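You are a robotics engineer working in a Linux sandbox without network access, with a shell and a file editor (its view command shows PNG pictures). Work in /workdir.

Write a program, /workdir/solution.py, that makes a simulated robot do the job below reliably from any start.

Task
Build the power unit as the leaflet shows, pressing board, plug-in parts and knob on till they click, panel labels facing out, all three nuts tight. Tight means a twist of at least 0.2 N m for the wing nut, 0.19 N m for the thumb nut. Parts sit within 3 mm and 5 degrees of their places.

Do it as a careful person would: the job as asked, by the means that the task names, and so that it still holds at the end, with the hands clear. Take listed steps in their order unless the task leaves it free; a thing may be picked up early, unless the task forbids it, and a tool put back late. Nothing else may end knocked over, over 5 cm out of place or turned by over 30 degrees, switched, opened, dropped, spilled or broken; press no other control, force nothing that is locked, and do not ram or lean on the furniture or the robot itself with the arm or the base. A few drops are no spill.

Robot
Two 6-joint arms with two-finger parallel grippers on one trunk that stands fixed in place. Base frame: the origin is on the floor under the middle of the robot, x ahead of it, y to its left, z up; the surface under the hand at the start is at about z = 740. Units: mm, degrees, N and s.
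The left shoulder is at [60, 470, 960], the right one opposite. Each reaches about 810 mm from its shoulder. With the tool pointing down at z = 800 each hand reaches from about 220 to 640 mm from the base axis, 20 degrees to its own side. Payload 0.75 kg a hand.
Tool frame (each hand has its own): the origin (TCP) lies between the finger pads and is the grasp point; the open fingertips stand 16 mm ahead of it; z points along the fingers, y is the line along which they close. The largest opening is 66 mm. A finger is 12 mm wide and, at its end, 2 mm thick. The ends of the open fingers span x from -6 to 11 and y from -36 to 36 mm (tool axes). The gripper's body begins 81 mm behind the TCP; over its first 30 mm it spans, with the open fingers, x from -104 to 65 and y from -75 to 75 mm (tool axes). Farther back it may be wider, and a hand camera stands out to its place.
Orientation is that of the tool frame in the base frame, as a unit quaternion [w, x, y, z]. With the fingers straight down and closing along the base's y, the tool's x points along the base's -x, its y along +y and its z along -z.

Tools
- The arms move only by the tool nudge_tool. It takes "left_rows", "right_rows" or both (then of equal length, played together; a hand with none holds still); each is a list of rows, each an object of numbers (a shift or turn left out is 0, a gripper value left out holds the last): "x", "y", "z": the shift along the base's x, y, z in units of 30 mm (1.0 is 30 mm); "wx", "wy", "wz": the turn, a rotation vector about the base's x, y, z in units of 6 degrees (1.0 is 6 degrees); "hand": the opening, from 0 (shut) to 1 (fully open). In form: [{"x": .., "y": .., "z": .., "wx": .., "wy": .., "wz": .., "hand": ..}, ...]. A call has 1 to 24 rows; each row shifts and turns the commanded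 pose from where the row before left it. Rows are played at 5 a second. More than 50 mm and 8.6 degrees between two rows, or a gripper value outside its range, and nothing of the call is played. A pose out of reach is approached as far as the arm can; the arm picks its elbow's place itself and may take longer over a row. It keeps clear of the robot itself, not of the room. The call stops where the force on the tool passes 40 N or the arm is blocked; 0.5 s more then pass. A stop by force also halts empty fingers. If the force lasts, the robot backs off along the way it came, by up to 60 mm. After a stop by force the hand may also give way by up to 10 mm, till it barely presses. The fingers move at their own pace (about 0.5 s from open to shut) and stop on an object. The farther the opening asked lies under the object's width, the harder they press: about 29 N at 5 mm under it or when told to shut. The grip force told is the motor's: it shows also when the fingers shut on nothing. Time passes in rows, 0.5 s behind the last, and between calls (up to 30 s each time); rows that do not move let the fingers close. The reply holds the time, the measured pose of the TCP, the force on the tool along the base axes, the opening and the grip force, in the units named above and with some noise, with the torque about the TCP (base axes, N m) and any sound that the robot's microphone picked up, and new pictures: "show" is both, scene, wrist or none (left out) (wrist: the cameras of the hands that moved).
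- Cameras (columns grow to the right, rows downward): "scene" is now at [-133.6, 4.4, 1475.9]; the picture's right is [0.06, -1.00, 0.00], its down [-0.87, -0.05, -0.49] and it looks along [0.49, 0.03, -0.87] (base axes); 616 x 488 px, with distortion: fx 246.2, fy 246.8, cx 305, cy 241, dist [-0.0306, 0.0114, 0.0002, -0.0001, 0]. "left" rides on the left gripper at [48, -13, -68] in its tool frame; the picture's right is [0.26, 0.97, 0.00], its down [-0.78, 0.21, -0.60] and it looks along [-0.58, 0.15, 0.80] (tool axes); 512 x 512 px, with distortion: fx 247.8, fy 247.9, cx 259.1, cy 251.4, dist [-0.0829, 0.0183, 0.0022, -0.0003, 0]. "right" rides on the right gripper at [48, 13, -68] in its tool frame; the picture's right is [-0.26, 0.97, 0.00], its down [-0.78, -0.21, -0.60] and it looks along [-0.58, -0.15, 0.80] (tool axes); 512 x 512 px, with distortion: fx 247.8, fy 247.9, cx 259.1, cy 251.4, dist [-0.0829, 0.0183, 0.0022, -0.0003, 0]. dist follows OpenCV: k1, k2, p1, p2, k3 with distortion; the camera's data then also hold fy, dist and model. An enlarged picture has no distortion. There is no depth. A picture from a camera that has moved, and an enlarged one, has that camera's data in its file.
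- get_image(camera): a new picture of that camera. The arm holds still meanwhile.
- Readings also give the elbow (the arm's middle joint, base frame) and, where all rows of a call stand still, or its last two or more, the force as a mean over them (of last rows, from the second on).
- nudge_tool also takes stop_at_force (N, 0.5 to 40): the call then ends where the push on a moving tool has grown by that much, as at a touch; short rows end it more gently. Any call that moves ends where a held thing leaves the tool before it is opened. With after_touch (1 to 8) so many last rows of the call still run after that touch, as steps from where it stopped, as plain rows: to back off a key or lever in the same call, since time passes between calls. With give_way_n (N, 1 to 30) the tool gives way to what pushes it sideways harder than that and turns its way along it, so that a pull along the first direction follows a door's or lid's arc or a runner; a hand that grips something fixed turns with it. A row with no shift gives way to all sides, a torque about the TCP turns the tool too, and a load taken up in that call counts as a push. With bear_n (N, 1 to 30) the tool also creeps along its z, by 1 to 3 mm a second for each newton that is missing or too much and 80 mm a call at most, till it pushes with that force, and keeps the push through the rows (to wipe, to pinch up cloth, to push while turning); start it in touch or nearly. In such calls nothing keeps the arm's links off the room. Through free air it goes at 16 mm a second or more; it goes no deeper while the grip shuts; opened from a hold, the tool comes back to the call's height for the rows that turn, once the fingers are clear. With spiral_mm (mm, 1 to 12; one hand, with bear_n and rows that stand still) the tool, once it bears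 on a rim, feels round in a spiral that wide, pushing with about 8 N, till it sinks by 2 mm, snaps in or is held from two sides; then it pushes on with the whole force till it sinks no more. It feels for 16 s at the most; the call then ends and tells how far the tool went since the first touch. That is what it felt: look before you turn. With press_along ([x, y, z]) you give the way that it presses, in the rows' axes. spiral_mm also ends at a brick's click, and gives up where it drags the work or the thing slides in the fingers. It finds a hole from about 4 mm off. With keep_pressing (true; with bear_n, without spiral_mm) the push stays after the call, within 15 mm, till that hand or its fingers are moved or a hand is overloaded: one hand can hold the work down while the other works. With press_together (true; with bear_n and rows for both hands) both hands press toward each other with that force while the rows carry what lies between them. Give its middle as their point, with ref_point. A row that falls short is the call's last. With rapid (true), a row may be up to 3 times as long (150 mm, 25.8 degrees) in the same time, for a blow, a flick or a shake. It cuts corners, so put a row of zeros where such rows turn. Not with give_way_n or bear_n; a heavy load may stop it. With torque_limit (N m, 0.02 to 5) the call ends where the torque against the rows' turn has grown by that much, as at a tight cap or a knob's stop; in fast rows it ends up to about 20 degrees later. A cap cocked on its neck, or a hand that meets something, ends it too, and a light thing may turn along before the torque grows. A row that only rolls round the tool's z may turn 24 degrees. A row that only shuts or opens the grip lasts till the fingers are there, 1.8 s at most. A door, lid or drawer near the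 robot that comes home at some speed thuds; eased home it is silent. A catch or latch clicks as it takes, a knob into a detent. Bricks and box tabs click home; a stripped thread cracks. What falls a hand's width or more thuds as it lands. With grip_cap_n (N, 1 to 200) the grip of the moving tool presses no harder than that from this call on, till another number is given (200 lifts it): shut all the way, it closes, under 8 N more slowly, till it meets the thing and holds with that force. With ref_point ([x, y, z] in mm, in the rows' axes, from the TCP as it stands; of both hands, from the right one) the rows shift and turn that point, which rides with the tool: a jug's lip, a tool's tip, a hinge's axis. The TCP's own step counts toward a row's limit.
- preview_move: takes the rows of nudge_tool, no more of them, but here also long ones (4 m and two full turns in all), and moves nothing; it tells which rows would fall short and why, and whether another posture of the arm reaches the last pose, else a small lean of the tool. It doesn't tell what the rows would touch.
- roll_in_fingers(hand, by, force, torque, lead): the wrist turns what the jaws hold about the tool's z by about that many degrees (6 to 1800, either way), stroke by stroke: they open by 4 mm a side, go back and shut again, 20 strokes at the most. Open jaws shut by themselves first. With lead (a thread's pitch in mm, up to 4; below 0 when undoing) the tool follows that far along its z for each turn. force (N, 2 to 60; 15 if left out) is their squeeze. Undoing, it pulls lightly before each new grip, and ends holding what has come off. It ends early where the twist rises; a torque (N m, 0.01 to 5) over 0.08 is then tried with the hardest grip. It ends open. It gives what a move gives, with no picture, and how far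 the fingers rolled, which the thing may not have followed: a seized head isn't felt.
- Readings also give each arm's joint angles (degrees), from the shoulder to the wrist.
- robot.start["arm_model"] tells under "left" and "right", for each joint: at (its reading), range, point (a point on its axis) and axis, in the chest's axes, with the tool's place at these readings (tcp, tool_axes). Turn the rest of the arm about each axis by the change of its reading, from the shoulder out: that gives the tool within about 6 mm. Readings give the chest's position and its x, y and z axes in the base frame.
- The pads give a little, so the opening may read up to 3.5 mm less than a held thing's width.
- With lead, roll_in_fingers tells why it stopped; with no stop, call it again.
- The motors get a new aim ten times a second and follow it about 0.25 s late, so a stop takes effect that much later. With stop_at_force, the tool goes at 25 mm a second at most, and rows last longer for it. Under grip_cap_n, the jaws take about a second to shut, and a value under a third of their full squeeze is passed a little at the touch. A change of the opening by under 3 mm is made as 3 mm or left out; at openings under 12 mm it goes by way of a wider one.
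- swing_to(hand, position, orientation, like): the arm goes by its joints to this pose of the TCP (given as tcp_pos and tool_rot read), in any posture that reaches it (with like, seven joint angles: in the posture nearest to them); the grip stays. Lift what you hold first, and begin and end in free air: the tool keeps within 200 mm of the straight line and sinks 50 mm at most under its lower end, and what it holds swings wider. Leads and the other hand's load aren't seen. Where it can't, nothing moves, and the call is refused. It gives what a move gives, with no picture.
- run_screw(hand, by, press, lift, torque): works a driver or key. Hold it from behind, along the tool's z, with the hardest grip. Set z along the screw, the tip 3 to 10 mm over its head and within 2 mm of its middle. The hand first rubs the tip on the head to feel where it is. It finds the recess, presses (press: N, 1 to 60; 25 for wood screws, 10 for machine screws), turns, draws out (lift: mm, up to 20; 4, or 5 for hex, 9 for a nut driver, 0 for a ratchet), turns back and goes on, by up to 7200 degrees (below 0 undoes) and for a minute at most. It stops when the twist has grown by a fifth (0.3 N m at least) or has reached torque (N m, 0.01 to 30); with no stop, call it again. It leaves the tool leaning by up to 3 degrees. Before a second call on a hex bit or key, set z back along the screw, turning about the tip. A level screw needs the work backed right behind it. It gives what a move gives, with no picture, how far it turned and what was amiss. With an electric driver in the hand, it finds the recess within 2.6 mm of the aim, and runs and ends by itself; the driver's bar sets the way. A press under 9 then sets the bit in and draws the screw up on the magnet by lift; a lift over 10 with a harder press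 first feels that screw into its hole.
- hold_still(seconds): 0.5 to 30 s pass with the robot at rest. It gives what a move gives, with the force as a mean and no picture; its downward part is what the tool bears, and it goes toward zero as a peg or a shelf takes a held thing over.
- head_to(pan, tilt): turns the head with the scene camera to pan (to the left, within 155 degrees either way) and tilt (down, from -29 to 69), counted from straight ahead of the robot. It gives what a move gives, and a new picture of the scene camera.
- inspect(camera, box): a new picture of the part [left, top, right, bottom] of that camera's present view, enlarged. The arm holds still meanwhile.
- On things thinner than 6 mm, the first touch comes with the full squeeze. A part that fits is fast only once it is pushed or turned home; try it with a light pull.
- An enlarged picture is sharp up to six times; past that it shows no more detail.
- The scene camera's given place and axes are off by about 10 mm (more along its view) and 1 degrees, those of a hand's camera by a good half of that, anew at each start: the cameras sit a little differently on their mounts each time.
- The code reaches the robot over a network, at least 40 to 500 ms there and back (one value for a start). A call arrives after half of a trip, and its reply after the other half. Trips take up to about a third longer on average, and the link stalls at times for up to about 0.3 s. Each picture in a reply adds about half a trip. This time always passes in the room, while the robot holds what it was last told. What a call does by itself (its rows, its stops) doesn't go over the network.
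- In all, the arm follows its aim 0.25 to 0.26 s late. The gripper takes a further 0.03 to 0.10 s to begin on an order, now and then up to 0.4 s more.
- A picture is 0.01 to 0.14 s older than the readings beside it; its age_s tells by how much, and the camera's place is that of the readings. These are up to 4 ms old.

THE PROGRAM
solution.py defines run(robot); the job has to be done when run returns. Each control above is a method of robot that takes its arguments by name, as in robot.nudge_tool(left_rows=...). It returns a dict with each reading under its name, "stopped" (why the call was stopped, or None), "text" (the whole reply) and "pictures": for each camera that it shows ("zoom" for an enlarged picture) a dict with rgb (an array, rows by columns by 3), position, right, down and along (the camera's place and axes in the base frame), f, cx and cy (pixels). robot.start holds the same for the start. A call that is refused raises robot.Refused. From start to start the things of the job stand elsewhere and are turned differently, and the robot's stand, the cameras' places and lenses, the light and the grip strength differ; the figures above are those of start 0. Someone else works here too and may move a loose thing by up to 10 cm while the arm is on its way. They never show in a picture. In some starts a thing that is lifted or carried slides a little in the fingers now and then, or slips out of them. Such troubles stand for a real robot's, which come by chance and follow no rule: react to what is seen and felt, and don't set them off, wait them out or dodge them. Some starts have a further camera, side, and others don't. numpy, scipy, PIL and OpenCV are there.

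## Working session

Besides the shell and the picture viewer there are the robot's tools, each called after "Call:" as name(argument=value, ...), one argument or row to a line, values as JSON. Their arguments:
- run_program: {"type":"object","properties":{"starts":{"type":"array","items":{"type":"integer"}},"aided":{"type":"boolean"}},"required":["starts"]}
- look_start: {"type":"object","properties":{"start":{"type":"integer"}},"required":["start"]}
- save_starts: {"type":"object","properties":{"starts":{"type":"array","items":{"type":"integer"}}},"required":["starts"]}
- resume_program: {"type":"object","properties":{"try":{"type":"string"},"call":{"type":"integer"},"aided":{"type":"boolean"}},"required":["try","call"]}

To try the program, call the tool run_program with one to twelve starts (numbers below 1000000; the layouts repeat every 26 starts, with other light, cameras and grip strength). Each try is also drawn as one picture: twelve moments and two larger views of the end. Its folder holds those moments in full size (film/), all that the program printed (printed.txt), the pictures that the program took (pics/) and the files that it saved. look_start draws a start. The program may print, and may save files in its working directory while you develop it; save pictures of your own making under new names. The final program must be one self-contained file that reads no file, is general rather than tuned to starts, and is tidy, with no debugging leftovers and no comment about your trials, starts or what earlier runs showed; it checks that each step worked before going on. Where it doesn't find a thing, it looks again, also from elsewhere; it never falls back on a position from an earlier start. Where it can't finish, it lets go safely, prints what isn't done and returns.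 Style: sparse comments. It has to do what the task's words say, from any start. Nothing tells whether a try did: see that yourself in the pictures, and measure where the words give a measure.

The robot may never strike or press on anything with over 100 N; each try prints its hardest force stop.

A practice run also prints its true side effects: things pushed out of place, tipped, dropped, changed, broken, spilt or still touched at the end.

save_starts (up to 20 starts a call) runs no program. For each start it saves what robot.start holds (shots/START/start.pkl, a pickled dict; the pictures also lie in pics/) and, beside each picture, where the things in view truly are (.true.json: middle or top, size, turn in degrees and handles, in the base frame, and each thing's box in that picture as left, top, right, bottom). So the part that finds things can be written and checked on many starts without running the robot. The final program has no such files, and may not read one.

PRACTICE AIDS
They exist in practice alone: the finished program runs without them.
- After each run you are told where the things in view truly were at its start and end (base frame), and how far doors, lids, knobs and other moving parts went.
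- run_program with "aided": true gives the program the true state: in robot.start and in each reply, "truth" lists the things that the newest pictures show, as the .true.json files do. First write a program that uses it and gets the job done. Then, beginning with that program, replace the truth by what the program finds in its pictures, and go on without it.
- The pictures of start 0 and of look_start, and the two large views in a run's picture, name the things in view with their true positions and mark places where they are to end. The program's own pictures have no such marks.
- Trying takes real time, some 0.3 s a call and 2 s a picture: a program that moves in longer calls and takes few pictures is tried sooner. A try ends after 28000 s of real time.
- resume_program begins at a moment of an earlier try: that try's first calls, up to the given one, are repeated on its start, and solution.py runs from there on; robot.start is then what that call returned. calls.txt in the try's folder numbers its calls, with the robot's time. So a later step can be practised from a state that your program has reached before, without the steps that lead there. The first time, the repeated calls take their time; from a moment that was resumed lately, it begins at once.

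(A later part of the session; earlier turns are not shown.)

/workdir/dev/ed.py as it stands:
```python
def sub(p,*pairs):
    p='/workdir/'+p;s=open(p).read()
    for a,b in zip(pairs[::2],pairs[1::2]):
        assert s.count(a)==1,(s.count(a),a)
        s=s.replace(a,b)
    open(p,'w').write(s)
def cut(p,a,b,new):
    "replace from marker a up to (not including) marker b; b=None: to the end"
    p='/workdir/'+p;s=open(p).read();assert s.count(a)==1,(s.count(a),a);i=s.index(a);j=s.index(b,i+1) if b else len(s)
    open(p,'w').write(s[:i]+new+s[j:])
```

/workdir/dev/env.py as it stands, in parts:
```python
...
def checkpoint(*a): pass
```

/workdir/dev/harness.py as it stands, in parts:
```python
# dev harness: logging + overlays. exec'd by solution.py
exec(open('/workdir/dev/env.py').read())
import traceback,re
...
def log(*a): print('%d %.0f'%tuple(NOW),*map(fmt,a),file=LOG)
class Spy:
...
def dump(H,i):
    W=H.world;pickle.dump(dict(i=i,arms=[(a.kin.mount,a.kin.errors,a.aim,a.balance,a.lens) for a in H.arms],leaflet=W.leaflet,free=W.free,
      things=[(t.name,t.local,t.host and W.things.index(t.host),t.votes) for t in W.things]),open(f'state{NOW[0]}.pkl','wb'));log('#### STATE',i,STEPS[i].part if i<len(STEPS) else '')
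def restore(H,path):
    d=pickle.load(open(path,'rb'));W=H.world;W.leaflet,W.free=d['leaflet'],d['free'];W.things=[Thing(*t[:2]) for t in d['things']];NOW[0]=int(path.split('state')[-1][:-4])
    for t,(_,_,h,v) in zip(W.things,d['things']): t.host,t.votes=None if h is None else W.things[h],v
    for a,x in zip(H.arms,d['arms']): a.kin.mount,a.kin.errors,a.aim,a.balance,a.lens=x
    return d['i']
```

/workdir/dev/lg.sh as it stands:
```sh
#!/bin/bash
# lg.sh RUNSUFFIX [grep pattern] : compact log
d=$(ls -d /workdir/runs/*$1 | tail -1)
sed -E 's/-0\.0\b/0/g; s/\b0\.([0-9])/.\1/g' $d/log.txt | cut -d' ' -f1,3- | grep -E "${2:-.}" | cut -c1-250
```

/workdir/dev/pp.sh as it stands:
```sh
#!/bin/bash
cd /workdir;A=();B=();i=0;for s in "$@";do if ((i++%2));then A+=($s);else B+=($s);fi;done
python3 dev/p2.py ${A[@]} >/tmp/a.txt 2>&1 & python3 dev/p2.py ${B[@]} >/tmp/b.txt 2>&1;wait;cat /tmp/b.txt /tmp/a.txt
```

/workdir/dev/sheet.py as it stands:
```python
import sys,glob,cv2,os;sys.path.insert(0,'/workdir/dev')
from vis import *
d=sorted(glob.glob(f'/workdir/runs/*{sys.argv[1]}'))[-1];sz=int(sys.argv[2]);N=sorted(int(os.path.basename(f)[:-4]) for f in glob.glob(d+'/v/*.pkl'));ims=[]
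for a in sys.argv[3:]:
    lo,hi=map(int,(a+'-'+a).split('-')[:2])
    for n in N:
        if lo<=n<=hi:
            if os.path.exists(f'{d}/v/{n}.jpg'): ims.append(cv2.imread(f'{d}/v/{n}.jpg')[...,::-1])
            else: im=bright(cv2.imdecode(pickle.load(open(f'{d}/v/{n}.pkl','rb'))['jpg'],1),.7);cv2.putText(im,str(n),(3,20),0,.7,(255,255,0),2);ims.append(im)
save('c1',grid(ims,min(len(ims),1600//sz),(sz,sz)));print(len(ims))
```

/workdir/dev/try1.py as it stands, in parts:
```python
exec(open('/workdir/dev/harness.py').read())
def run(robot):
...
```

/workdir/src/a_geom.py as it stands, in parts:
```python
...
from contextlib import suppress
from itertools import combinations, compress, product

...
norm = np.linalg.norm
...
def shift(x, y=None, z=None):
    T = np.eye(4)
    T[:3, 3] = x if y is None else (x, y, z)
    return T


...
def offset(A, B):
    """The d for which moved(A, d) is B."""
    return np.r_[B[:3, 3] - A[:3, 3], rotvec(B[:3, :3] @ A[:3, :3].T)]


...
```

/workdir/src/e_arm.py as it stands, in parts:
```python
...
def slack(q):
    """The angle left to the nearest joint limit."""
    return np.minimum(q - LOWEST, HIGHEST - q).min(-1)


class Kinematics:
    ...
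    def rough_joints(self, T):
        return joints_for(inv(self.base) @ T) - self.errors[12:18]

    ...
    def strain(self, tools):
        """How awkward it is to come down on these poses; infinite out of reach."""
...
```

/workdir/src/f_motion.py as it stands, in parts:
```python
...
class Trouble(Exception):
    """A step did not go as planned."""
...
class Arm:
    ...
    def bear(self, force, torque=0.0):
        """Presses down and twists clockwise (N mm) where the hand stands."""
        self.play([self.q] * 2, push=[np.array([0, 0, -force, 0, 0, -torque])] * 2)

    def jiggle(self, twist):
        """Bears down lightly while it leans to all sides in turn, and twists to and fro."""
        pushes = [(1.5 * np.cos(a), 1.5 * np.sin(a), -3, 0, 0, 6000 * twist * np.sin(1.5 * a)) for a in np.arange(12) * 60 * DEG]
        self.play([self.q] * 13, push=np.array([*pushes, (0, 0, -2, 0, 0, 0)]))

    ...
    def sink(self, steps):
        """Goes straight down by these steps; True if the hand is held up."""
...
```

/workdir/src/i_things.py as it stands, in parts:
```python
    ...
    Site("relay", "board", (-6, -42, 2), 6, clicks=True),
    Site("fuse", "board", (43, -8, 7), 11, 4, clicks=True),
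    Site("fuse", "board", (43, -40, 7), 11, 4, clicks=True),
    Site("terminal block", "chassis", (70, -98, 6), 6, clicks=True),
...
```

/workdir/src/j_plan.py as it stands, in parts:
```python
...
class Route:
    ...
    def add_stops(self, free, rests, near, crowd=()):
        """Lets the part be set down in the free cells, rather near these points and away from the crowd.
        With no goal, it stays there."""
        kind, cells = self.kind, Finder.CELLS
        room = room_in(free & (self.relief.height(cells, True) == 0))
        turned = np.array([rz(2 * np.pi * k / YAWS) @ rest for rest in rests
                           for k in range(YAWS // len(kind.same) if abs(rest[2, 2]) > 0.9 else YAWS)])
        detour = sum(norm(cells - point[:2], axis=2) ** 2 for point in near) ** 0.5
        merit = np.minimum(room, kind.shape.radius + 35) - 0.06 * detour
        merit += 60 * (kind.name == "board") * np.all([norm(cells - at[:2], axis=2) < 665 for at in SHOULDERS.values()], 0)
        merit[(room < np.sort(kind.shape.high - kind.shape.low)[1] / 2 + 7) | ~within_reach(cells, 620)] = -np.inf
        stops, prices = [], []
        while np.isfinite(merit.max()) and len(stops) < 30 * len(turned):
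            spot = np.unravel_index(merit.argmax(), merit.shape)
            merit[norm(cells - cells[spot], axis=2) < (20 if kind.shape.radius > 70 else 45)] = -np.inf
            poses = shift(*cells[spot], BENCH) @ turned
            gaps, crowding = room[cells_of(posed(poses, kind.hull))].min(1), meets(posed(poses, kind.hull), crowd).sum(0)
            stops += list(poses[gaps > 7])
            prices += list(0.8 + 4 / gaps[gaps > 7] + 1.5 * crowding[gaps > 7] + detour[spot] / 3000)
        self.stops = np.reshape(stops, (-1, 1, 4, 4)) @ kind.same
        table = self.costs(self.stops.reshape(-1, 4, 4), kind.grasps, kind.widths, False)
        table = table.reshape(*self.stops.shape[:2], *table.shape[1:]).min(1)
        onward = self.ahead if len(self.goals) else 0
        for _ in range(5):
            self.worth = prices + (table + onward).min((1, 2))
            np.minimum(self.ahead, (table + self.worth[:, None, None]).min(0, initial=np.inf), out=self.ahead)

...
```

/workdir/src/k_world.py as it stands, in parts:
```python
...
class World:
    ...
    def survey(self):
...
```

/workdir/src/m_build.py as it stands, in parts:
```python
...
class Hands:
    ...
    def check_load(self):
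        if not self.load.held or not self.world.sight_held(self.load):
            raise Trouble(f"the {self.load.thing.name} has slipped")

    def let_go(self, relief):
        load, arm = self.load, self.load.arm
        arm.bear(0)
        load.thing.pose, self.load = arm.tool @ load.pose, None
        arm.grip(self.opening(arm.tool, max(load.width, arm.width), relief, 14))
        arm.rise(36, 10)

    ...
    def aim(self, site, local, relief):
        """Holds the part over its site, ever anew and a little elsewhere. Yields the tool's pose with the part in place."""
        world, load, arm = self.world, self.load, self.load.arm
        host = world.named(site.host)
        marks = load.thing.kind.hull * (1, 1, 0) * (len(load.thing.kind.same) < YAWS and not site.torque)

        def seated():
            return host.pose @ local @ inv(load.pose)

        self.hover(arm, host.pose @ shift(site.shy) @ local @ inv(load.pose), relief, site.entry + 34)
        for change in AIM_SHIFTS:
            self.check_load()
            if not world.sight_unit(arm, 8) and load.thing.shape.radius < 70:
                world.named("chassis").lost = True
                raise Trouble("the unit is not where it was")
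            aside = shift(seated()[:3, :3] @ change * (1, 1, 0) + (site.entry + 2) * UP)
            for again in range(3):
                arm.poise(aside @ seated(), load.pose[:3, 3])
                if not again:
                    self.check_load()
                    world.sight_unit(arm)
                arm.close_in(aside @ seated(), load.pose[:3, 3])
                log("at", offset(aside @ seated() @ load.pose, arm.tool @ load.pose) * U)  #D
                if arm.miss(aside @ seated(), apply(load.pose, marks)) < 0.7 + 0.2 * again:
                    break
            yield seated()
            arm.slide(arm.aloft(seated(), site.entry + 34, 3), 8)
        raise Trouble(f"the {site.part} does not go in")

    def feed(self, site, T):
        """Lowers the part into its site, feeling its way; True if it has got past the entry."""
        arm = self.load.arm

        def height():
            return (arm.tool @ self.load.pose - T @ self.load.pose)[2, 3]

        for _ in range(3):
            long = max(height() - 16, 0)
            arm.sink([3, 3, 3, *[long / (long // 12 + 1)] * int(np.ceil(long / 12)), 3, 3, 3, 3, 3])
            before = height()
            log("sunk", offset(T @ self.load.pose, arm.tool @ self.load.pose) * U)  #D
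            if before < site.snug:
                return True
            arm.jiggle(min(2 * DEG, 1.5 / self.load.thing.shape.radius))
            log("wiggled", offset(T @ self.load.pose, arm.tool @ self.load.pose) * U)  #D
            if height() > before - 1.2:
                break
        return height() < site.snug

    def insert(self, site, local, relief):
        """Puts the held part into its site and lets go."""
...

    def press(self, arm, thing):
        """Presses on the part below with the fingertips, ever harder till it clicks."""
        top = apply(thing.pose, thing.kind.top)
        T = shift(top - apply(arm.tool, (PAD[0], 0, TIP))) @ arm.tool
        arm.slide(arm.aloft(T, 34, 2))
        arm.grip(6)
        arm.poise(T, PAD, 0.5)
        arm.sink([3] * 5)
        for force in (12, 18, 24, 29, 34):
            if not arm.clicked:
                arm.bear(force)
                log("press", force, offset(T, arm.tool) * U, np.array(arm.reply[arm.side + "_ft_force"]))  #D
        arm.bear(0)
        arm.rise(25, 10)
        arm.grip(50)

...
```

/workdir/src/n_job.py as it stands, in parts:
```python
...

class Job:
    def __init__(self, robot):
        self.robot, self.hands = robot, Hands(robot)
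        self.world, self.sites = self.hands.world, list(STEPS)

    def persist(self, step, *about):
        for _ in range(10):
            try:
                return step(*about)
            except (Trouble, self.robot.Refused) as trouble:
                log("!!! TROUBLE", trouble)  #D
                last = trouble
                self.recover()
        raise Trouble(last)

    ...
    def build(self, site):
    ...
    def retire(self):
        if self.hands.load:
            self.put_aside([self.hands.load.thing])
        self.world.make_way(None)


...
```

```bash
cd /workdir && cat > /tmp/e.py <<'E'
import sys;sys.path.insert(0,'/workdir/dev')
from ed import *
sub('src/j_plan.py','''        merit += 60 * (kind.name == "board") * np.all([norm(cells - at[:2], axis=2) < 665 for at in SHOULDERS.values()], 0)
''','''        between = np.clip(700 - np.max([norm(cells - at[:2], axis=2) for at in SHOULDERS.values()], 0), 0, 110)
''','''        while np.isfinite(merit.max()) and len(stops) < 30 * len(turned):
            spot = np.unravel_index(merit.argmax(), merit.shape)
''','''        for bonus in cycle((between, 0)):
            if merit.max() == -np.inf or len(stops) >= 30 * len(turned):
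                break
            spot = np.unravel_index((merit + bonus).argmax(), merit.shape)
''')
sub('src/a_geom.py','compress, product','compress, cycle, product')
sub('dev/harness.py','def restore(','''def checkpoint(J): dump(J.hands,len(STEPS)-len(J.sites))
def restore(''')
E
python3 /tmp/e.py; dev/pp.sh 1 4 5 9 24 20| cut -c1-330
cat > dev/go.sh <<'E'
#!/bin/bash
# go.sh [STATEFILE|-] 'python list of step numbers (i0 = the state's)' [code before]
cat > /workdir/solution.py <<EOT
exec(open('/workdir/dev/harness.py').read())
def run(robot):
  try:
    J=Job(Spy(robot));H=J.hands;W=J.world
    i0=(W.survey() or 0) if '$1'=='-' else restore(H,'/workdir/runs/$1.pkl')
    $3
    for i in ${2:-range(i0,20)}:
        J.sites=STEPS[i:];dump(H,i);J.build(STEPS[i])
    dump(H,i+1);J.retire();log('ALL DONE')
  except Exception: log(traceback.format_exc())
EOT
E
dev/go.sh 025_start18/state616
```

```text
1 4  sea:L> boa:R>R3>3 tra:L> dis:L> win:L> cho:R>L> cap:L1>1L4>5L>(4.5) cap:L>L4>5L>(4.1) hea:R1>1L2>2 rel:R1>1R4>5L>(4.2) fus:L2>2 fus:L2>2 ter:~~L5>4L>(4.7) fan:R>L> fro:L> rea:L1>1 lid:L> kno:R>L> thu:R>L> thu:[r10 -43,-25]R2>2 moved 35 -10
5 5  sea:L2>2 boa:{tranL>}{relaL>}R3>3L1>1 tra:L2>2 dis:R1>1L2>2 win:[l40 -116,31]R>L> cho:R1>1L1>1 cap:R4>5L> cap:R>R4>5L>(4.2) hea:R3>3L> rel:L>L4>5L1>1(4.8) fus:R>L> fus:R>L> ter:{termL>}[l0 -97,26]L>L5>4L>(4.1) fan:R1>1L1>1 fro:L1>1 rea:L> lid:L> kno:R>L> thu:[l10 -43,25]R>L> thu:R>L> moved 129 -16
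24 4  sea:L> boa:!!!out of reach tra:L> dis:L> win:R>L> cho:R>L1>1 cap:R5>4L> cap:R4>5L> hea:R>L1>1 rel:[l30 -113,65]R>R4>5L>(4.4) fus:R>L> fus:L2>2 ter:R>L5>4L1>1(4.8) fan:R> fro:L> rea:L> lid:L> kno:L1>1 thu:R> thu:R>L> moved 95 25
4 5  sea:L> boa:{tranL>}{discR>}R>L> tra:L> dis:R>L> win:R1>1L> cho:R>L> cap:!!!out of reach cap:R2>2R4>5L>(4.7) hea:R>L2>2 rel:R4>5L> fus:L2>2 fus:L2>2 ter:R1>1 fan:R2>2L> fro:L> rea:L1>1 lid:L> kno:R2>2 thu:R>L> thu:[l20 -49,-49]R> moved 54 -13
9 4  sea:L1>1 boa:R4>4(3.7) tra:L1>1 dis:L1>1 win:[l0 -164,44]R>L> cho:R4>4L> cap:R4>5L> cap:R>R4>5L>(4.2) hea:~R4>4L1>1(4.2) rel:R1>1R4>5L>(4.2) fus:R>L1>1 fus:R>L1>1 ter:R4>5R> fan:R>L> fro:L> rea:L> lid:L> kno:R2>2 thu:L1>1 thu:[l20 -71,-71]R> moved 114 12
20 5  sea:L> boa:R3>3 tra:L> dis:L> win:R1>1L> cho:R>L1>1 cap:R4>5L1>1(3.9) cap:[r20 -106,28]R5>4L1>1(3.6) hea:[r10 -60,0]R1>1 rel:R5>4L>(3.6) fus:R1>1 fus:R1>1 ter:R>R4>5L>(4.0) fan:R>L> fro:L> rea:[l0 -87,23]L> lid:L> kno:R> thu:R>L> thu:R> moved 120 -18
```

Call:
resume_program(
  try="025_start18",
  call=616,
  aided=true,
)

```text
start 18: the program ran to its end; ended at 2328 s after 1377 calls; force stops 0; side effects: wj fuse2 is still touched; picture: runs/029_start18/film.png
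truly, at the start (base frame, mm): unit chassis middle [485.0, 267.0, 781.0], turned -83.0 degrees; white transformer seat middle [249.0, 358.0, 747.0], turned 154.0 degrees; ring transformer middle [286.0, 263.0, 755.0], turned -88.0 degrees; clamp disc middle [205.0, -28.0, 744.0], turned 129.0 degrees; case fan middle [617.0, -126.0, 765.0], turned 140.0 degrees; white front panel middle [490.0, 555.0, 775.0], turned -90.0 degrees; black rear panel middle [530.0, 555.0, 775.0], turned -90.0 degrees; unit lid middle [332.0, 626.0, 753.0], turned 112.0 degrees; main board middle [491.0, 15.0, 752.0], turned -84.0 degrees; blue capacitor middle [303.0, 119.0, 752.0], turned -13.0 degrees; blue capacitor middle [371.0, 19.0, 752.0], turned -64.0 degrees; yellow choke middle [543.0, -244.0, 751.0], turned -172.0 degrees; red relay middle [304.0, -66.0, 751.0], turned -142.0 degrees; black heat sink middle [600.0, 26.0, 756.0], turned -86.0 degrees; white fuse middle [276.0, 25.0, 755.0], turned -90.0 degrees; white fuse middle [312.0, 25.0, 755.0], turned -90.0 degrees
truly, at the end (base frame, mm): unit chassis middle [481.0, 267.0, 781.0], turned -85.0 degrees; white transformer seat middle [522.0, 351.0, 753.0], turned 130.0 degrees; ring transformer middle [523.0, 351.0, 764.0], turned -119.0 degrees; clamp disc middle [521.0, 351.0, 783.0], turned 92.0 degrees; case fan middle [617.0, -126.0, 765.0], turned 140.0 degrees; white front panel middle [490.0, 555.0, 775.0], turned -90.0 degrees; black rear panel middle [530.0, 555.0, 775.0], turned -90.0 degrees; unit lid middle [332.0, 626.0, 753.0], turned 112.0 degrees; main board middle [499.0, 228.0, 764.0], turned -84.0 degrees; blue capacitor middle [496.0, 278.0, 776.0], turned -84.0 degrees; blue capacitor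 middle [533.0, 282.0, 776.0], turned -84.0 degrees; yellow choke middle [456.0, 272.0, 765.0], turned -84.0 degrees; red relay middle [456.0, 230.0, 770.0], turned -85.0 degrees; black heat sink middle [542.0, 199.0, 770.0], turned -84.0 degrees; white fuse middle [276.0, 25.0, 755.0], turned -90.0 degrees; white fuse middle [496.0, 185.0, 845.0], turned -85.0 degrees
```

```bash
cd /workdir && dev/lg.sh 029_start18 '####|TROUBLE|TEXT|check|sunk|wigg|push|press|Error|File|ALL' | cut -c1-130 | head -90
```

```text
616 #### STATE 10 fuse
637 sunk [.9 -.7 5.0 0 .2 0]
638 wiggled [.9 -.7 4.4 .0 0 -.1]
652 sunk [.2 .7 7.9 .4 -.2 -.3]
653 wiggled [.8 1.8 6.5 .6 0 -.9]
654 sunk [.7 1.8 6.4 .6 0 -.9]
655 wiggled [.8 1.8 6.3 .7 .1 -1.5]
671 sunk [.7 -.6 5.0 -.4 0 .3]
672 wiggled [.9 -.7 4.8 -.4 -.1 .3]
684 sunk [.7 -.5 5.3 -.1 0 .2]
685 wiggled [.3 -.5 5.3 .1 .1 .3]
701 sunk [1.1 -.7 5.2 .1 -.2 .2]
702 wiggled [.9 -.8 5.0 .1 -.1 .3]
714 sunk [.4 .2 5.3 -.4 -.1 .1]
715 wiggled [.5 .1 4.9 -.3 0 .2]
726 sunk [1.1 -2.2 7.4 -.2 -.9 .3]
727 wiggled [1.0 -2.6 7.1 -.4 -.9 -.1]
738 sunk [.7 1.3 7.3 -.1 -.5 .1]
739 wiggled [.7 1.5 6.6 .0 -.3 -.3]
740 !!! TROUBLE the fuse does not go in
758 sunk [.4 0 5.5 .1 -.1 .4]
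759 wiggled [.5 0 5.1 0 -.1 .5]
774 sunk [.4 -.3 6.3 -.2 -.2 .3]
775 wiggled [.2 -.2 6.0 -.1 .0 .3]
790 sunk [.3 -1.8 8.1 -.3 -.2 .1]
791 wiggled [.4 -.2 6.2 .0 0 .3]
792 sunk [.5 -.2 5.9 .1 0 .4]
793 wiggled [.4 -.2 5.4 .1 0 .5]
813 sunk [.5 .9 6.8 -.2 -.1 .4]
814 wiggled [.7 .4 6.4 -.3 -.2 .5]
834 sunk [.7 0 5.4 .0 -.2 -.1]
835 wiggled [.7 .0 5.3 .1 -.2 0]
847 sunk [.0 -.2 5.5 -.4 -.1 -.1]
848 wiggled [0 0 5.3 -.5 .0 .1]
867 sunk [.9 -2.7 7.4 -.1 -.6 .2]
868 wiggled [.7 -1.6 6.9 .0 -.3 .5]
883 sunk [.5 2.1 7.1 -.3 -.1 .7]
884 wiggled [.5 1.9 6.6 -.3 -.2 .4]
885 !!! TROUBLE the fuse does not go in
903 sunk [.7 -.4 5.6 .2 -.1 .2]
904 wiggled [.5 -.4 5.5 .4 -.2 .4]
923 sunk [.6 .2 6.5 -.1 -.6 .0]
924 wiggled [.8 .2 5.6 0 -.6 -.1]
936 sunk [.5 -.8 5.9 -.3 .2 -.1]
937 wiggled [.6 -.8 5.5 -.2 .2 .1]
956 sunk [-.2 .9 7.9 -.1 .2 -.5]
957 wiggled [.4 1.8 6.8 .1 .1 -.3]
977 sunk [.6 -.5 5.5 0 -.1 .1]
978 wiggled [.9 -.9 4.9 -.2 -.2 .3]
994 sunk [.6 -.5 5.9 -.4 -.2 .4]
995 wiggled [.6 -.4 5.6 -.3 -.2 .5]
1010 sunk [.5 -2.8 7.5 .1 -.4 -.3]
1011 wiggled [.4 -1.5 6.8 .2 -.1 -.3]
1025 sunk [-.1 1.9 8.9 .2 .1 .4]
1026 wiggled [-.2 1.8 8.0 .3 .2 .5]
1027 !!! TROUBLE the fuse does not go in
1039 sunk [1.6 -1.4 16.4 -1.0 -1.2 -.3]
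1040 wiggled [-3.3 -1.6 9.2 -.6 -.4 -.5]
1041 sunk [-3.2 -1.0 8.8 -.6 -.3 -.4]
1042 wiggled [-.6 -.1 6.8 -.7 -.7 -1.1]
1043 sunk [-.6 -.1 6.7 -.7 -.7 -1.1]
1044 wiggled [.4 .1 5.2 -.9 -.8 -.3]
1060 sunk [.4 .5 6.7 -.3 -.4 .6]
1061 wiggled [.6 .4 6.6 -.2 -.4 .3]
1080 sunk [.6 -2.0 7.5 -.1 .1 .2]
1081 wiggled [.5 -2.0 6.9 -.3 .1 .5]
1096 sunk [.3 1.1 7.4 -.1 -.1 .1]
1097 wiggled [.5 .7 6.6 -.2 -.4 .1]
1113 sunk [.7 -.4 5.2 -.3 -.2 .3]
1114 wiggled [.8 -.5 5.2 -.4 -.2 .4]
1130 sunk [-.4 -.4 5.4 -.2 -.1 .2]
1131 wiggled [.0 -.7 4.9 -.2 -.3 .1]
1150 sunk [2.0 -2.4 7.7 -.1 -.1 -.4]
1151 wiggled [.9 -2.5 6.4 -.1 -.2 -.4]
1152 sunk [.9 -2.5 6.4 -.1 -.2 -.3]
1153 wiggled [1.2 -2.8 6.0 -.2 -.3 .2]
1169 sunk [-.2 2.7 6.6 -.3 0 .3]
1170 wiggled [-.3 2.9 6.6 -.1 .2 .5]
1171 !!! TROUBLE the fuse does not go in
1189 sunk [.5 -.9 6.2 -.4 -.1 .3]
1190 wiggled [.4 -1.0 6.1 -.5 -.1 .4]
1202 sunk [.7 -.8 5.2 -.5 -.3 .4]
1203 wiggled [.5 -.8 5.1 -.5 -.2 .4]
1215 sunk [.6 .0 5.2 -.3 -.3 .1]
1216 wiggled [.7 0 4.9 -.3 -.3 .1]
1232 sunk [.8 .3 5.8 .2 -.2 -.4]
1233 wiggled [.7 .4 5.5 .3 .1 -.1]
1249 sunk [.9 -.5 5.8 -.1 .0 .3]
1250 wiggled [.6 -.4 5.4 -.2 .1 .4]
1262 sunk [.3 -.2 5.3 -.3 -.5 .0]
```

```bash
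cd /workdir; dev/lg.sh 029_start18 | head -24 | cut -c1-110; python3 dev/sheet.py 029_start18 400 620-648
```

```text
616 #### STATE 10 fuse
616 == pick fuse .33 left 14 1.05
618 sight fuse .84 .89 410 [.1 .0 -.1 .1 0 -.2]
622 at [.4 -.1 .3 -.2 .5 .8]
623 grip 12.70 32.70
625 held .83 434 [0 0 .1 .4 .1 .5] 12.70
625 put .33 True [496.7 185.9 758.3]
627 held .71 433 [-.1 .0 .1 .0 -.3 -.2] 12.70
628 unit .78 341 [-.2 -.1 .1 0 0 .1]
631 held .68 432 [0 0 .0 .1 .0 .0] 12.70
632 unit .76 284 [-.2 .1 .3 .2 0 .1]
633 at [.4 .1 -.4 .1 .3 -.2]
637 sunk [.9 -.7 5.0 0 .2 0]
638 wiggled [.9 -.7 4.4 .0 0 -.1]
640 held .72 432 [.0 0 -.1 .1 -.1 -.5] 12.70
641 unit .82 333 [.2 .0 -.3 -.2 .0 -.2]
644 held .66 434 [.0 0 -.1 .1 .1 .1] 12.70
645 unit .74 286 [-.2 .1 .1 .0 .0 .2]
646 at [-.5 .5 .2 -.1 .0 -.3]
650 at [.3 .6 -.3 .3 -.2 -.4]
652 sunk [.2 .7 7.9 .4 -.2 -.3]
653 wiggled [.8 1.8 6.5 .6 0 -.9]
654 sunk [.7 1.8 6.4 .6 0 -.9]
655 wiggled [.8 1.8 6.3 .7 .1 -1.5]
9
```

View /workdir/pics/c1.png

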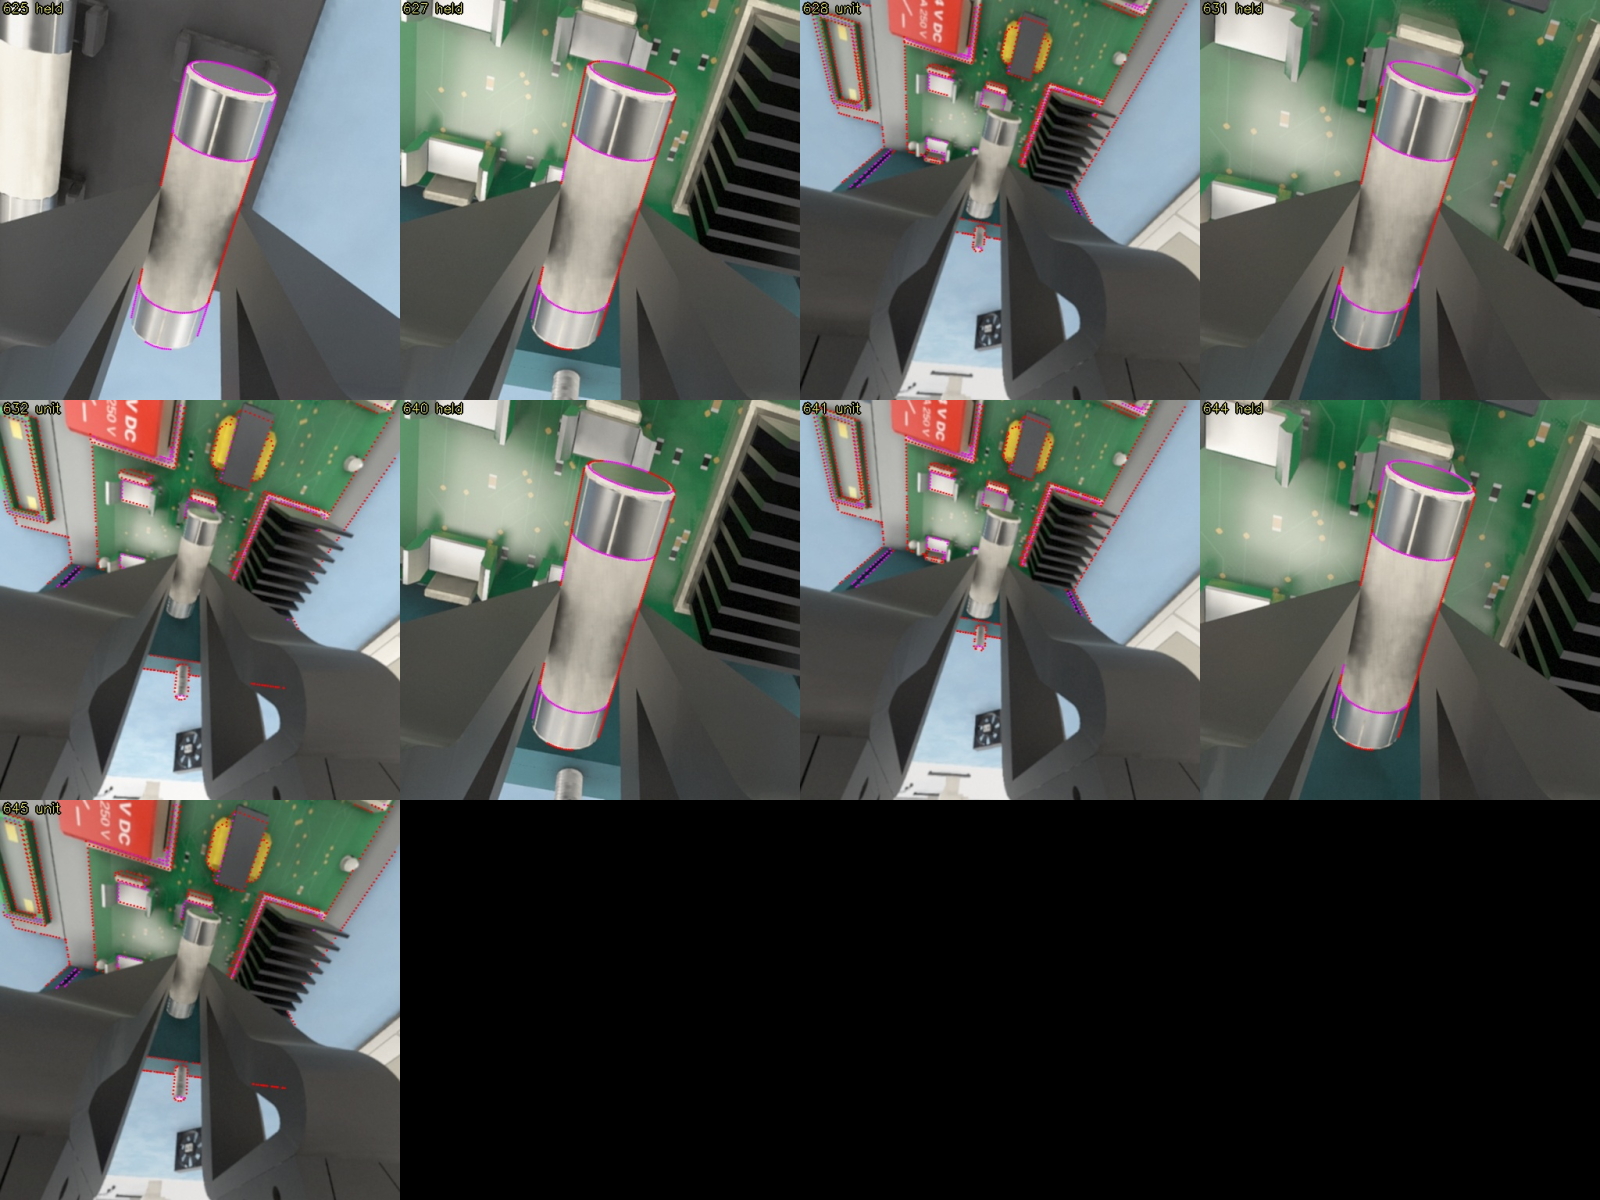

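```bash
cd /workdir && cat > /tmp/e.py <<'E'
import sys;sys.path.insert(0,'/workdir/dev')
from ed import *
sub('src/i_things.py','(43, -8, 7), 11, 4,','(43, -8, 7), 11, 5.9,','(43, -40, 7), 11, 4,','(43, -40, 7), 11, 5.9,')
cut('src/m_build.py','    def feed(self, site, T):','    def press(','''    def feed(self, place, snug):
        """Lowers the part towards its place, feeling its way; True if less than `snug` is left."""
        load, arm = self.load, self.load.arm
        for _ in range(3):
            long = max(load.height_over(place) - 16, 0)
            arm.sink([3, 3, 3, *[long / (long // 12 + 1)] * int(np.ceil(long / 12)), 3, 3, 3, 3, 3])
            before = load.height_over(place)
            log("sunk", offset(place, arm.tool @ load.pose) * U)  #D
            if before < snug:
                return True
            arm.jiggle(min(2 * DEG, 1.5 / load.thing.shape.radius))
            log("wiggled", offset(place, arm.tool @ load.pose) * U)  #D
            if load.height_over(place) > before - 1.2:
                break
        return load.height_over(place) < snug

    def push(self, place, snug):
        """Pushes the held part in; False if that only tips it."""
        load, arm = self.load, self.load.arm
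        for force in (8, 14, 20):
            if not arm.clicked:
                arm.bear(force)
                log("push", force, offset(place, arm.tool @ load.pose) * U, np.array(arm.reply[arm.side + "_ft_force"]))  #D
            if not arm.clicked:
                self.check_load()
                if norm(offset(place, arm.tool @ load.pose)[3:5]) > 4 * DEG or load.height_over(place) > snug + 0.5:
                    arm.bear(0)
                    return False
        return True

    def insert(self, site, local, relief):
        """Puts the held part into its site and lets go."""
        self.load.arm.heard = ""
        for k, place in enumerate(self.aim(site, local, relief)):
            snug = site.snug + 0.12 * k
            if self.feed(place, snug) and (not site.clicks or self.push(place, snug)) or self.load.arm.clicked:
                break
        self.let_go(relief)

''')
sub('src/m_build.py',"Yields the tool's pose with the part in place.","Yields its place as seen from there.",'            yield seated()\n','            yield host.pose @ local\n',
'''            aside = shift(''','''            if not np.isfinite(arm.kin.strain(seated())) and slack(arm.kin.rough_joints(seated())) < -4 * DEG:
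                raise Trouble(f"the {site.part} has turned in the fingers")
            aside = shift(''')
sub('src/m_build.py','not np.isfinite(arm.kin.strain(seated())) and ','')
sub('src/n_job.py','for _ in range(10):','for _ in range(TRIES):','class Job:','TRIES = 10\n\n\nclass Job:')
E
python3 /tmp/e.py; echo "TRIES=3" >> dev/harness.py
```

```text
(no output)
```

Call:
resume_program(
  try="025_start18",
  call=616,
  aided=true,
)

```text
start 18: the program ran to its end; ended at 815 s after 21 calls; force stops 0; side effects: wj fuse2 is still touched; picture: runs/030_start18/film.png
truly, at the start (base frame, mm): unit chassis middle [485.0, 267.0, 781.0], turned -83.0 degrees; white transformer seat middle [249.0, 358.0, 747.0], turned 154.0 degrees; ring transformer middle [286.0, 263.0, 755.0], turned -88.0 degrees; clamp disc middle [205.0, -28.0, 744.0], turned 129.0 degrees; case fan middle [617.0, -126.0, 765.0], turned 140.0 degrees; white front panel middle [490.0, 555.0, 775.0], turned -90.0 degrees; black rear panel middle [530.0, 555.0, 775.0], turned -90.0 degrees; unit lid middle [332.0, 626.0, 753.0], turned 112.0 degrees; main board middle [491.0, 15.0, 752.0], turned -84.0 degrees; blue capacitor middle [303.0, 119.0, 752.0], turned -13.0 degrees; blue capacitor middle [371.0, 19.0, 752.0], turned -64.0 degrees; yellow choke middle [543.0, -244.0, 751.0], turned -172.0 degrees; red relay middle [304.0, -66.0, 751.0], turned -142.0 degrees; black heat sink middle [600.0, 26.0, 756.0], turned -86.0 degrees; white fuse middle [276.0, 25.0, 755.0], turned -90.0 degrees; white fuse middle [312.0, 25.0, 755.0], turned -90.0 degrees
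truly, at the end (base frame, mm): unit chassis middle [485.0, 267.0, 781.0], turned -83.0 degrees; ring transformer middle [524.0, 352.0, 764.0], turned -118.0 degrees; clamp disc middle [522.0, 352.0, 783.0], turned 93.0 degrees; case fan middle [617.0, -126.0, 765.0], turned 140.0 degrees; white front panel middle [490.0, 555.0, 775.0], turned -90.0 degrees; black rear panel middle [530.0, 555.0, 775.0], turned -90.0 degrees; unit lid middle [332.0, 626.0, 753.0], turned 112.0 degrees; main board middle [503.0, 229.0, 764.0], turned -83.0 degrees; blue capacitor middle [499.0, 279.0, 776.0], turned -82.0 degrees; blue capacitor middle [537.0, 284.0, 776.0], turned -83.0 degrees; yellow choke middle [460.0, 272.0, 765.0], turned -83.0 degrees; red relay middle [461.0, 229.0, 770.0], turned -83.0 degrees; black heat sink middle [547.0, 200.0, 770.0], turned -82.0 degrees; white fuse middle [276.0, 25.0, 755.0], turned -90.0 degrees; white fuse middle [500.0, 186.0, 779.0], turned -81.0 degrees; wing nut middle [403.0, -207.0, 747.0], turned 160.0 degrees
```

```bash
cd /workdir && dev/lg.sh 030_start18 '####|TROUBLE|TEXT|check|sunk|wigg|push|press|Error|File|ALL' | cut -c1-100 | head -70
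```

```text
616 #### STATE 10 fuse
 File "solution.py", line 8, in run
 File "/workdir/src/n_job.py", line 109, in build
 File "/workdir/src/n_job.py", line 16, in persist
 File "/workdir/src/n_job.py", line 81, in place
 File "/workdir/src/m_build.py", line 168, in insert
   if self.feed(place, snug) and (not site.clicks or self.push(place, snug)) or self.load.arm.clicke
 File "/workdir/src/m_build.py", line 137, in feed
AttributeError: object has no attribute 'height_over'
```

```bash
cd /workdir && cat >> src/i_things.py <<'E'

    def height_over(self, place):
        return (self.arm.tool @ self.pose - place)[2, 3]
E
python3 -c "import pyflakes" 2>&1; cat > dev/lint.py <<'E'
# crude check: attributes used but never defined, names never defined, definitions never used
import ast,glob,builtins,sys,numpy as np,cv2,re
src=''.join(l for f in sorted(glob.glob('/workdir/src/*.py')) for l in open(f) if not l.rstrip().endswith('#D'));t=ast.parse(src)
N=list(ast.walk(t));da={n.attr for n in N if isinstance(n,ast.Attribute) and isinstance(n.ctx,ast.Store)};df={n.name for n in N if isinstance(n,(ast.FunctionDef,ast.ClassDef))}
nt=set(' '.join(re.findall(r'namedtuple\("\w+", "(.*)"',src)).split())
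ua={n.attr for n in N if isinstance(n,ast.Attribute) and isinstance(n.ctx,ast.Load)};lib=set().union(*[dir(x) for x in(np,np.ndarray,np.linalg,cv2,str,list,dict,np.add,np.random.default_rng(),np.random)])
print('attr?',ua-da-df-nt-lib-{'ConvexHull','Refused','align_vectors','as_matrix','equations','environ','nudge_tool','get_image','inspect','start','query','detectAndCompute','pt'})
dn={n.id for n in N if isinstance(n,ast.Name) and isinstance(n.ctx,ast.Store)}|{(a.asname or a.name) for n in N if isinstance(n,(ast.Import,ast.ImportFrom)) for a in n.names};ar={n.arg for n in N if isinstance(n,ast.arg)}
un={n.id for n in N if isinstance(n,ast.Name) and isinstance(n.ctx,ast.Load)}
print('name?',un-dn-df-ar-set(dir(builtins))-{n.name for n in N if isinstance(n,ast.ExceptHandler)},'unused',(dn|df|da|ar)-un-ua-{'_','run','__init__','__len__'})
print(len(src.splitlines()),'lines; long:',sum(len(l)>130 for l in src.splitlines()))
if len(sys.argv)>1: open('/workdir/solution.py','w').write(src)
E
python3 dev/lint.py
```

```text
Traceback (most recent call last):
  File "<string>", line 1, in <module>
    import pyflakes
ModuleNotFoundError: No module named 'pyflakes'
attr? {'setter', 'CORNER', 'CELLS', 'SPREAD', 'from_rotvec', 'from_matrix'}
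name? set() unused {'on_plane', 'wrap'}
2302 lines; long: 3
```

Call:
resume_program(
  try="025_start18",
  call=616,
  aided=true,
)

```text
start 18: the program ran to its end; ended at 1714 s after 776 calls; force stops 0; side effects: wj front is still touched; picture: runs/031_start18/film.png
truly, at the start (base frame, mm): unit chassis middle [485.0, 267.0, 781.0], turned -83.0 degrees; white transformer seat middle [249.0, 358.0, 747.0], turned 154.0 degrees; ring transformer middle [286.0, 263.0, 755.0], turned -88.0 degrees; clamp disc middle [205.0, -28.0, 744.0], turned 129.0 degrees; case fan middle [617.0, -126.0, 765.0], turned 140.0 degrees; white front panel middle [490.0, 555.0, 775.0], turned -90.0 degrees; black rear panel middle [530.0, 555.0, 775.0], turned -90.0 degrees; unit lid middle [332.0, 626.0, 753.0], turned 112.0 degrees; main board middle [491.0, 15.0, 752.0], turned -84.0 degrees; blue capacitor middle [303.0, 119.0, 752.0], turned -13.0 degrees; blue capacitor middle [371.0, 19.0, 752.0], turned -64.0 degrees; yellow choke middle [543.0, -244.0, 751.0], turned -172.0 degrees; red relay middle [304.0, -66.0, 751.0], turned -142.0 degrees; black heat sink middle [600.0, 26.0, 756.0], turned -86.0 degrees; white fuse middle [276.0, 25.0, 755.0], turned -90.0 degrees; white fuse middle [312.0, 25.0, 755.0], turned -90.0 degrees
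truly, at the end (base frame, mm): unit chassis middle [485.0, 267.0, 781.0], turned -83.0 degrees; white transformer seat middle [523.0, 352.0, 753.0], turned 131.0 degrees; ring transformer middle [524.0, 351.0, 764.0], turned -118.0 degrees; clamp disc middle [522.0, 352.0, 783.0], turned 93.0 degrees; case fan middle [450.0, 343.0, 771.0], turned -83.0 degrees; white front panel middle [426.0, 265.0, 904.0], turned -83.0 degrees; black rear panel middle [530.0, 555.0, 775.0], turned -90.0 degrees; unit lid middle [332.0, 626.0, 753.0], turned 112.0 degrees; main board middle [503.0, 229.0, 764.0], turned -83.0 degrees; blue capacitor middle [499.0, 278.0, 776.0], turned -82.0 degrees; blue capacitor middle [537.0, 283.0, 776.0], turned -83.0 degrees; yellow choke middle [460.0, 271.0, 765.0], turned -83.0 degrees; red relay middle [461.0, 229.0, 770.0], turned -83.0 degrees; black heat sink middle [548.0, 200.0, 770.0], turned -82.0 degrees; white fuse middle [469.0, 181.0, 766.0], turned -83.0 degrees; white fuse middle [501.0, 185.0, 766.0], turned -83.0 degrees
```

```bash
cd /workdir && dev/lg.sh 031_start18 '####|TROUBLE|TEXT|check|sunk|wigg|push|press|Error|File|ALL' | cut -c1-100 | head -70
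```

```text
616 #### STATE 10 fuse
637 sunk [.6 .1 5.2 .1 -.3 -.3]
638 push 8 [.5 .1 4.9 .0 -.3 -.2] [.5 -2.0 10.6]
640 push 14 [.4 .6 3.1 .0 -.1 .2] [5.6 -3.9 14.1]
642   TEXT heard: snap
642 push 20 [.4 .2 -.2 -.3 .1 .2] [3.5 -1.6 17.7]
647 check [.1 .1 .1 .2 2.3 .4] heard: snap
647 #### STATE 11 fuse
668 sunk [.5 -.2 5.1 .0 .2 .2]
669 push 8 [.4 -.2 4.8 .1 .2 .2] [-1.0 .3 9.2]
671 push 14 [.4 -.2 2.4 1.8 .5 .4] [2.4 -2.3 12.3]
673   TEXT heard: snap
673 push 20 [.1 .1 -.6 1.9 .8 .5] [-.2 .1 17.9]
678 check [.2 -.1 .1 .0 1.8 .5] heard: snap
678 #### STATE 12 terminal block
740 sunk [.6 -.2 6.5 1.5 -.5 .1]
741 wiggled [-.1 1.0 4.1 1.6 -.5 -.2]
743 sunk [.3 1.1 1.9 1.7 -.5 -.2]
744 push 8 [.4 1.1 1.7 1.6 -.6 -.2] [-3.3 2.9 13.6]
746 push 14 [.5 .6 1.4 1.0 -.7 -.7] [-1.4 .9 19.8]
748   TEXT heard: snap
748 push 20 [.3 1.1 .4 1.0 -.8 -.6] [2.3 -.9 29.3]
753 check [.3 .5 .8 .0 -.7 -.4] heard: snap
753 #### STATE 13 fan
763 !!! TROUBLE the fingers do not get down round the fan
815 sunk [1.1 .4 -.8 .2 -.3 .2]
820 check [.7 0 -.1 .4 -.2 .2] 
820 #### STATE 14 front panel
853 sunk [.8 .3 4.5 -.1 -.7 -.1]
854 wiggled [.7 .5 4.6 -.1 -.6 -.2]
875 sunk [1.2 -1.5 6.8 -.6 -.5 -.1]
876 wiggled [1.2 -1.6 6.7 -.6 -.5 .1]
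900 sunk [1.0 -2.5 8.9 -.6 0 0]
901 wiggled [.9 -2.5 9.0 -.6 .0 .1]
922 sunk [1.1 -1.7 9.6 -.6 -.5 .0]
923 wiggled [1.2 -2.1 9.6 -.7 -.6 .2]
948 sunk [.7 -2.8 9.0 -.5 .0 -.3]
949 wiggled [.5 -2.8 9.2 -.5 .2 -.2]
974 sunk [.7 -1.4 9.6 -.6 -.5 0]
975 wiggled [.6 -2.2 9.8 -.8 -.5 0]
996 sunk [.9 -2.8 8.1 -.5 -.1 -.2]
997 wiggled [.6 -2.6 8.2 -.2 .2 -.2]
1018 sunk [.6 .0 8.6 -.5 -.7 -.2]
1019 wiggled [.9 -.9 8.7 -.7 -.7 -.3]
1020 !!! TROUBLE the front panel does not go in
1047 sunk [1.0 -1.1 8.1 -.7 -.6 -.2]
1048 wiggled [.8 -1.0 8.0 -.5 -.6 -.2]
1070 sunk [.9 -.8 7.3 -.6 -.2 -.2]
1071 wiggled [.6 -.7 7.4 -.6 -.1 0]
1088 sunk [1.3 4.9 41.0 -.1 -.2 .1]
1089 wiggled [.3 5.2 41.1 0 .0 .0]
1111 sunk [1.0 .4 6.2 -.5 -.7 .0]
1112 wiggled [1.0 .4 6.2 -.4 -.6 .0]
1137 sunk [1.1 -1.2 7.2 -.5 -.2 .2]
1138 wiggled [1.0 -1.2 7.2 -.5 -.1 .1]
1160 sunk [2.0 -.6 37.8 -.8 -.6 -.1]
1161 wiggled [1.1 -.1 38.1 -.4 -.5 .3]
1178 sunk [1.6 3.2 45.1 -.1 -.3 .1]
1179 wiggled [.9 3.3 45.4 .1 -.1 -.1]
1200 sunk [-.1 .7 40.1 .1 -.7 -.3]
1201 wiggled [.5 -1.5 39.7 -.4 -.9 -.3]
1202 !!! TROUBLE the front panel does not go in
1225 sunk [.5 -1.9 10.0 -.5 -.2 -.1]
1226 wiggled [.2 -1.9 10.2 -.5 -.1 0]
1251 sunk [1.0 -1.2 11.0 -.6 -.4 -.3]
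1252 wiggled [.9 -1.3 11.1 -.6 -.4 -.2]
1276 sunk [1.0 -1.3 10.8 -.6 -.5 -.3]
1277 wiggled [.6 -1.3 10.8 -.4 -.1 -.1]
1301 sunk [.8 -.8 11.1 -.4 -.4 -.4]
1302 wiggled [.6 -1.3 11.3 -.4 -.3 -.3]
```

```bash
cd /workdir && dev/lg.sh 031_start18 | awk '($1>=753 && $1<=790)||($1>=820&&$1<=877)' | cut -c1-100; python3 dev/sheet.py 031_start18 400 754-762 820-850
```

```text
753 sight terminal block .77 .79 493 [.3 -.7 -.2 -.7 .0 .2]
753 check [.3 .5 .8 .0 -.7 -.4] heard: snap
753 #### STATE 13 fan
756 sight fan .82 .74 587 [-.2 .4 0 .0 .4 -.1]
756 evidence [13.2 2.9] [13.8 .0]
756 votes [24.2 .0]
756 == pick fan 1.86 right 15 19.95
759 sight fan 1.00 .91 337 [.1 -1.1 .1 -.7 0 .1]
763 at [-.1 .2 3.7 0 .3 .3]
763 !!! TROUBLE the fingers do not get down round the fan
765 == pick fan 1.88 right 15 19.45
767 sight fan 1.00 .93 338 [-.1 0 .0 -.1 .1 0]
771 at [-1.1 -.2 -1.5 -.3 -.3 0]
772 grip 13.80 33.00
774 held .94 390 [.3 .5 .0 -.5 .0 -.2] 13.80
774 put 1.35 False [380.0 28.0 740.0]
776 held .95 391 [.1 .3 .0 -.3 .1 -.1] 13.80
782 down True [-.4 -.2 -.2 -.1 -.2 -.3]
785 == pick fan .02 left 15 .81
788 sight fan .85 .84 369 [-2.0 -.8 -.5 -.6 0 -.7]
820 sight fan .91 .92 390 [-.3 .0 .5 .5 .1 .1]
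820 check [.7 0 -.1 .4 -.2 .2] 
820 #### STATE 14 front panel
822 sight front panel .83 .80 653 [-1.2 -.3 1.3 -.4 .0 -.4]
822 evidence [682.2 166.7] [55.1 .0]
822 votes [570.6 .0]
822 == pick front panel .07 left 2 1.04
824 sight front panel .64 .60 696 [.8 2.1 1.2 .4 .3 .5]
828 at [.4 .8 .2 .3 -.2 .1]
829 grip 1.60 33.10
831 held .69 575 [.3 -.4 -.7 .4 .6 -.3] 1.60
831 put .04 True [419.5 260.0 746.6]
833 held .66 579 [-.2 .5 -1.2 -.7 .9 -.1] 1.60
834 unit .79 244 [.1 .9 -.1 .6 .1 .4]
837 held .65 584 [-1.3 -.1 -.8 0 -.8 .1] 1.60
838 unit .80 251 [-.1 0 -.4 .0 -.1 .0]
839 at [-.1 -.5 -.3 -.8 -.3 -.4]
843 at [-.3 .6 1.0 .0 -.4 .0]
853 sunk [.8 .3 4.5 -.1 -.7 -.1]
854 wiggled [.7 .5 4.6 -.1 -.6 -.2]
856 held .67 589 [-.2 .2 -1.3 -.4 .7 0] 1.60
857 unit .79 259 [.2 .1 .1 0 0 .1]
860 held .65 586 [1.4 .3 -1.1 -.4 2.7 -.2] 1.60
861 unit .79 256 [-.3 -.5 .0 0 0 -.1]
862 at [1.3 .9 .8 2.8 -.3 .5]
866 at [-.1 .4 -.1 -.3 -.1 -.3]
875 sunk [1.2 -1.5 6.8 -.6 -.5 -.1]
876 wiggled [1.2 -1.6 6.7 -.6 -.5 .1]
10
```

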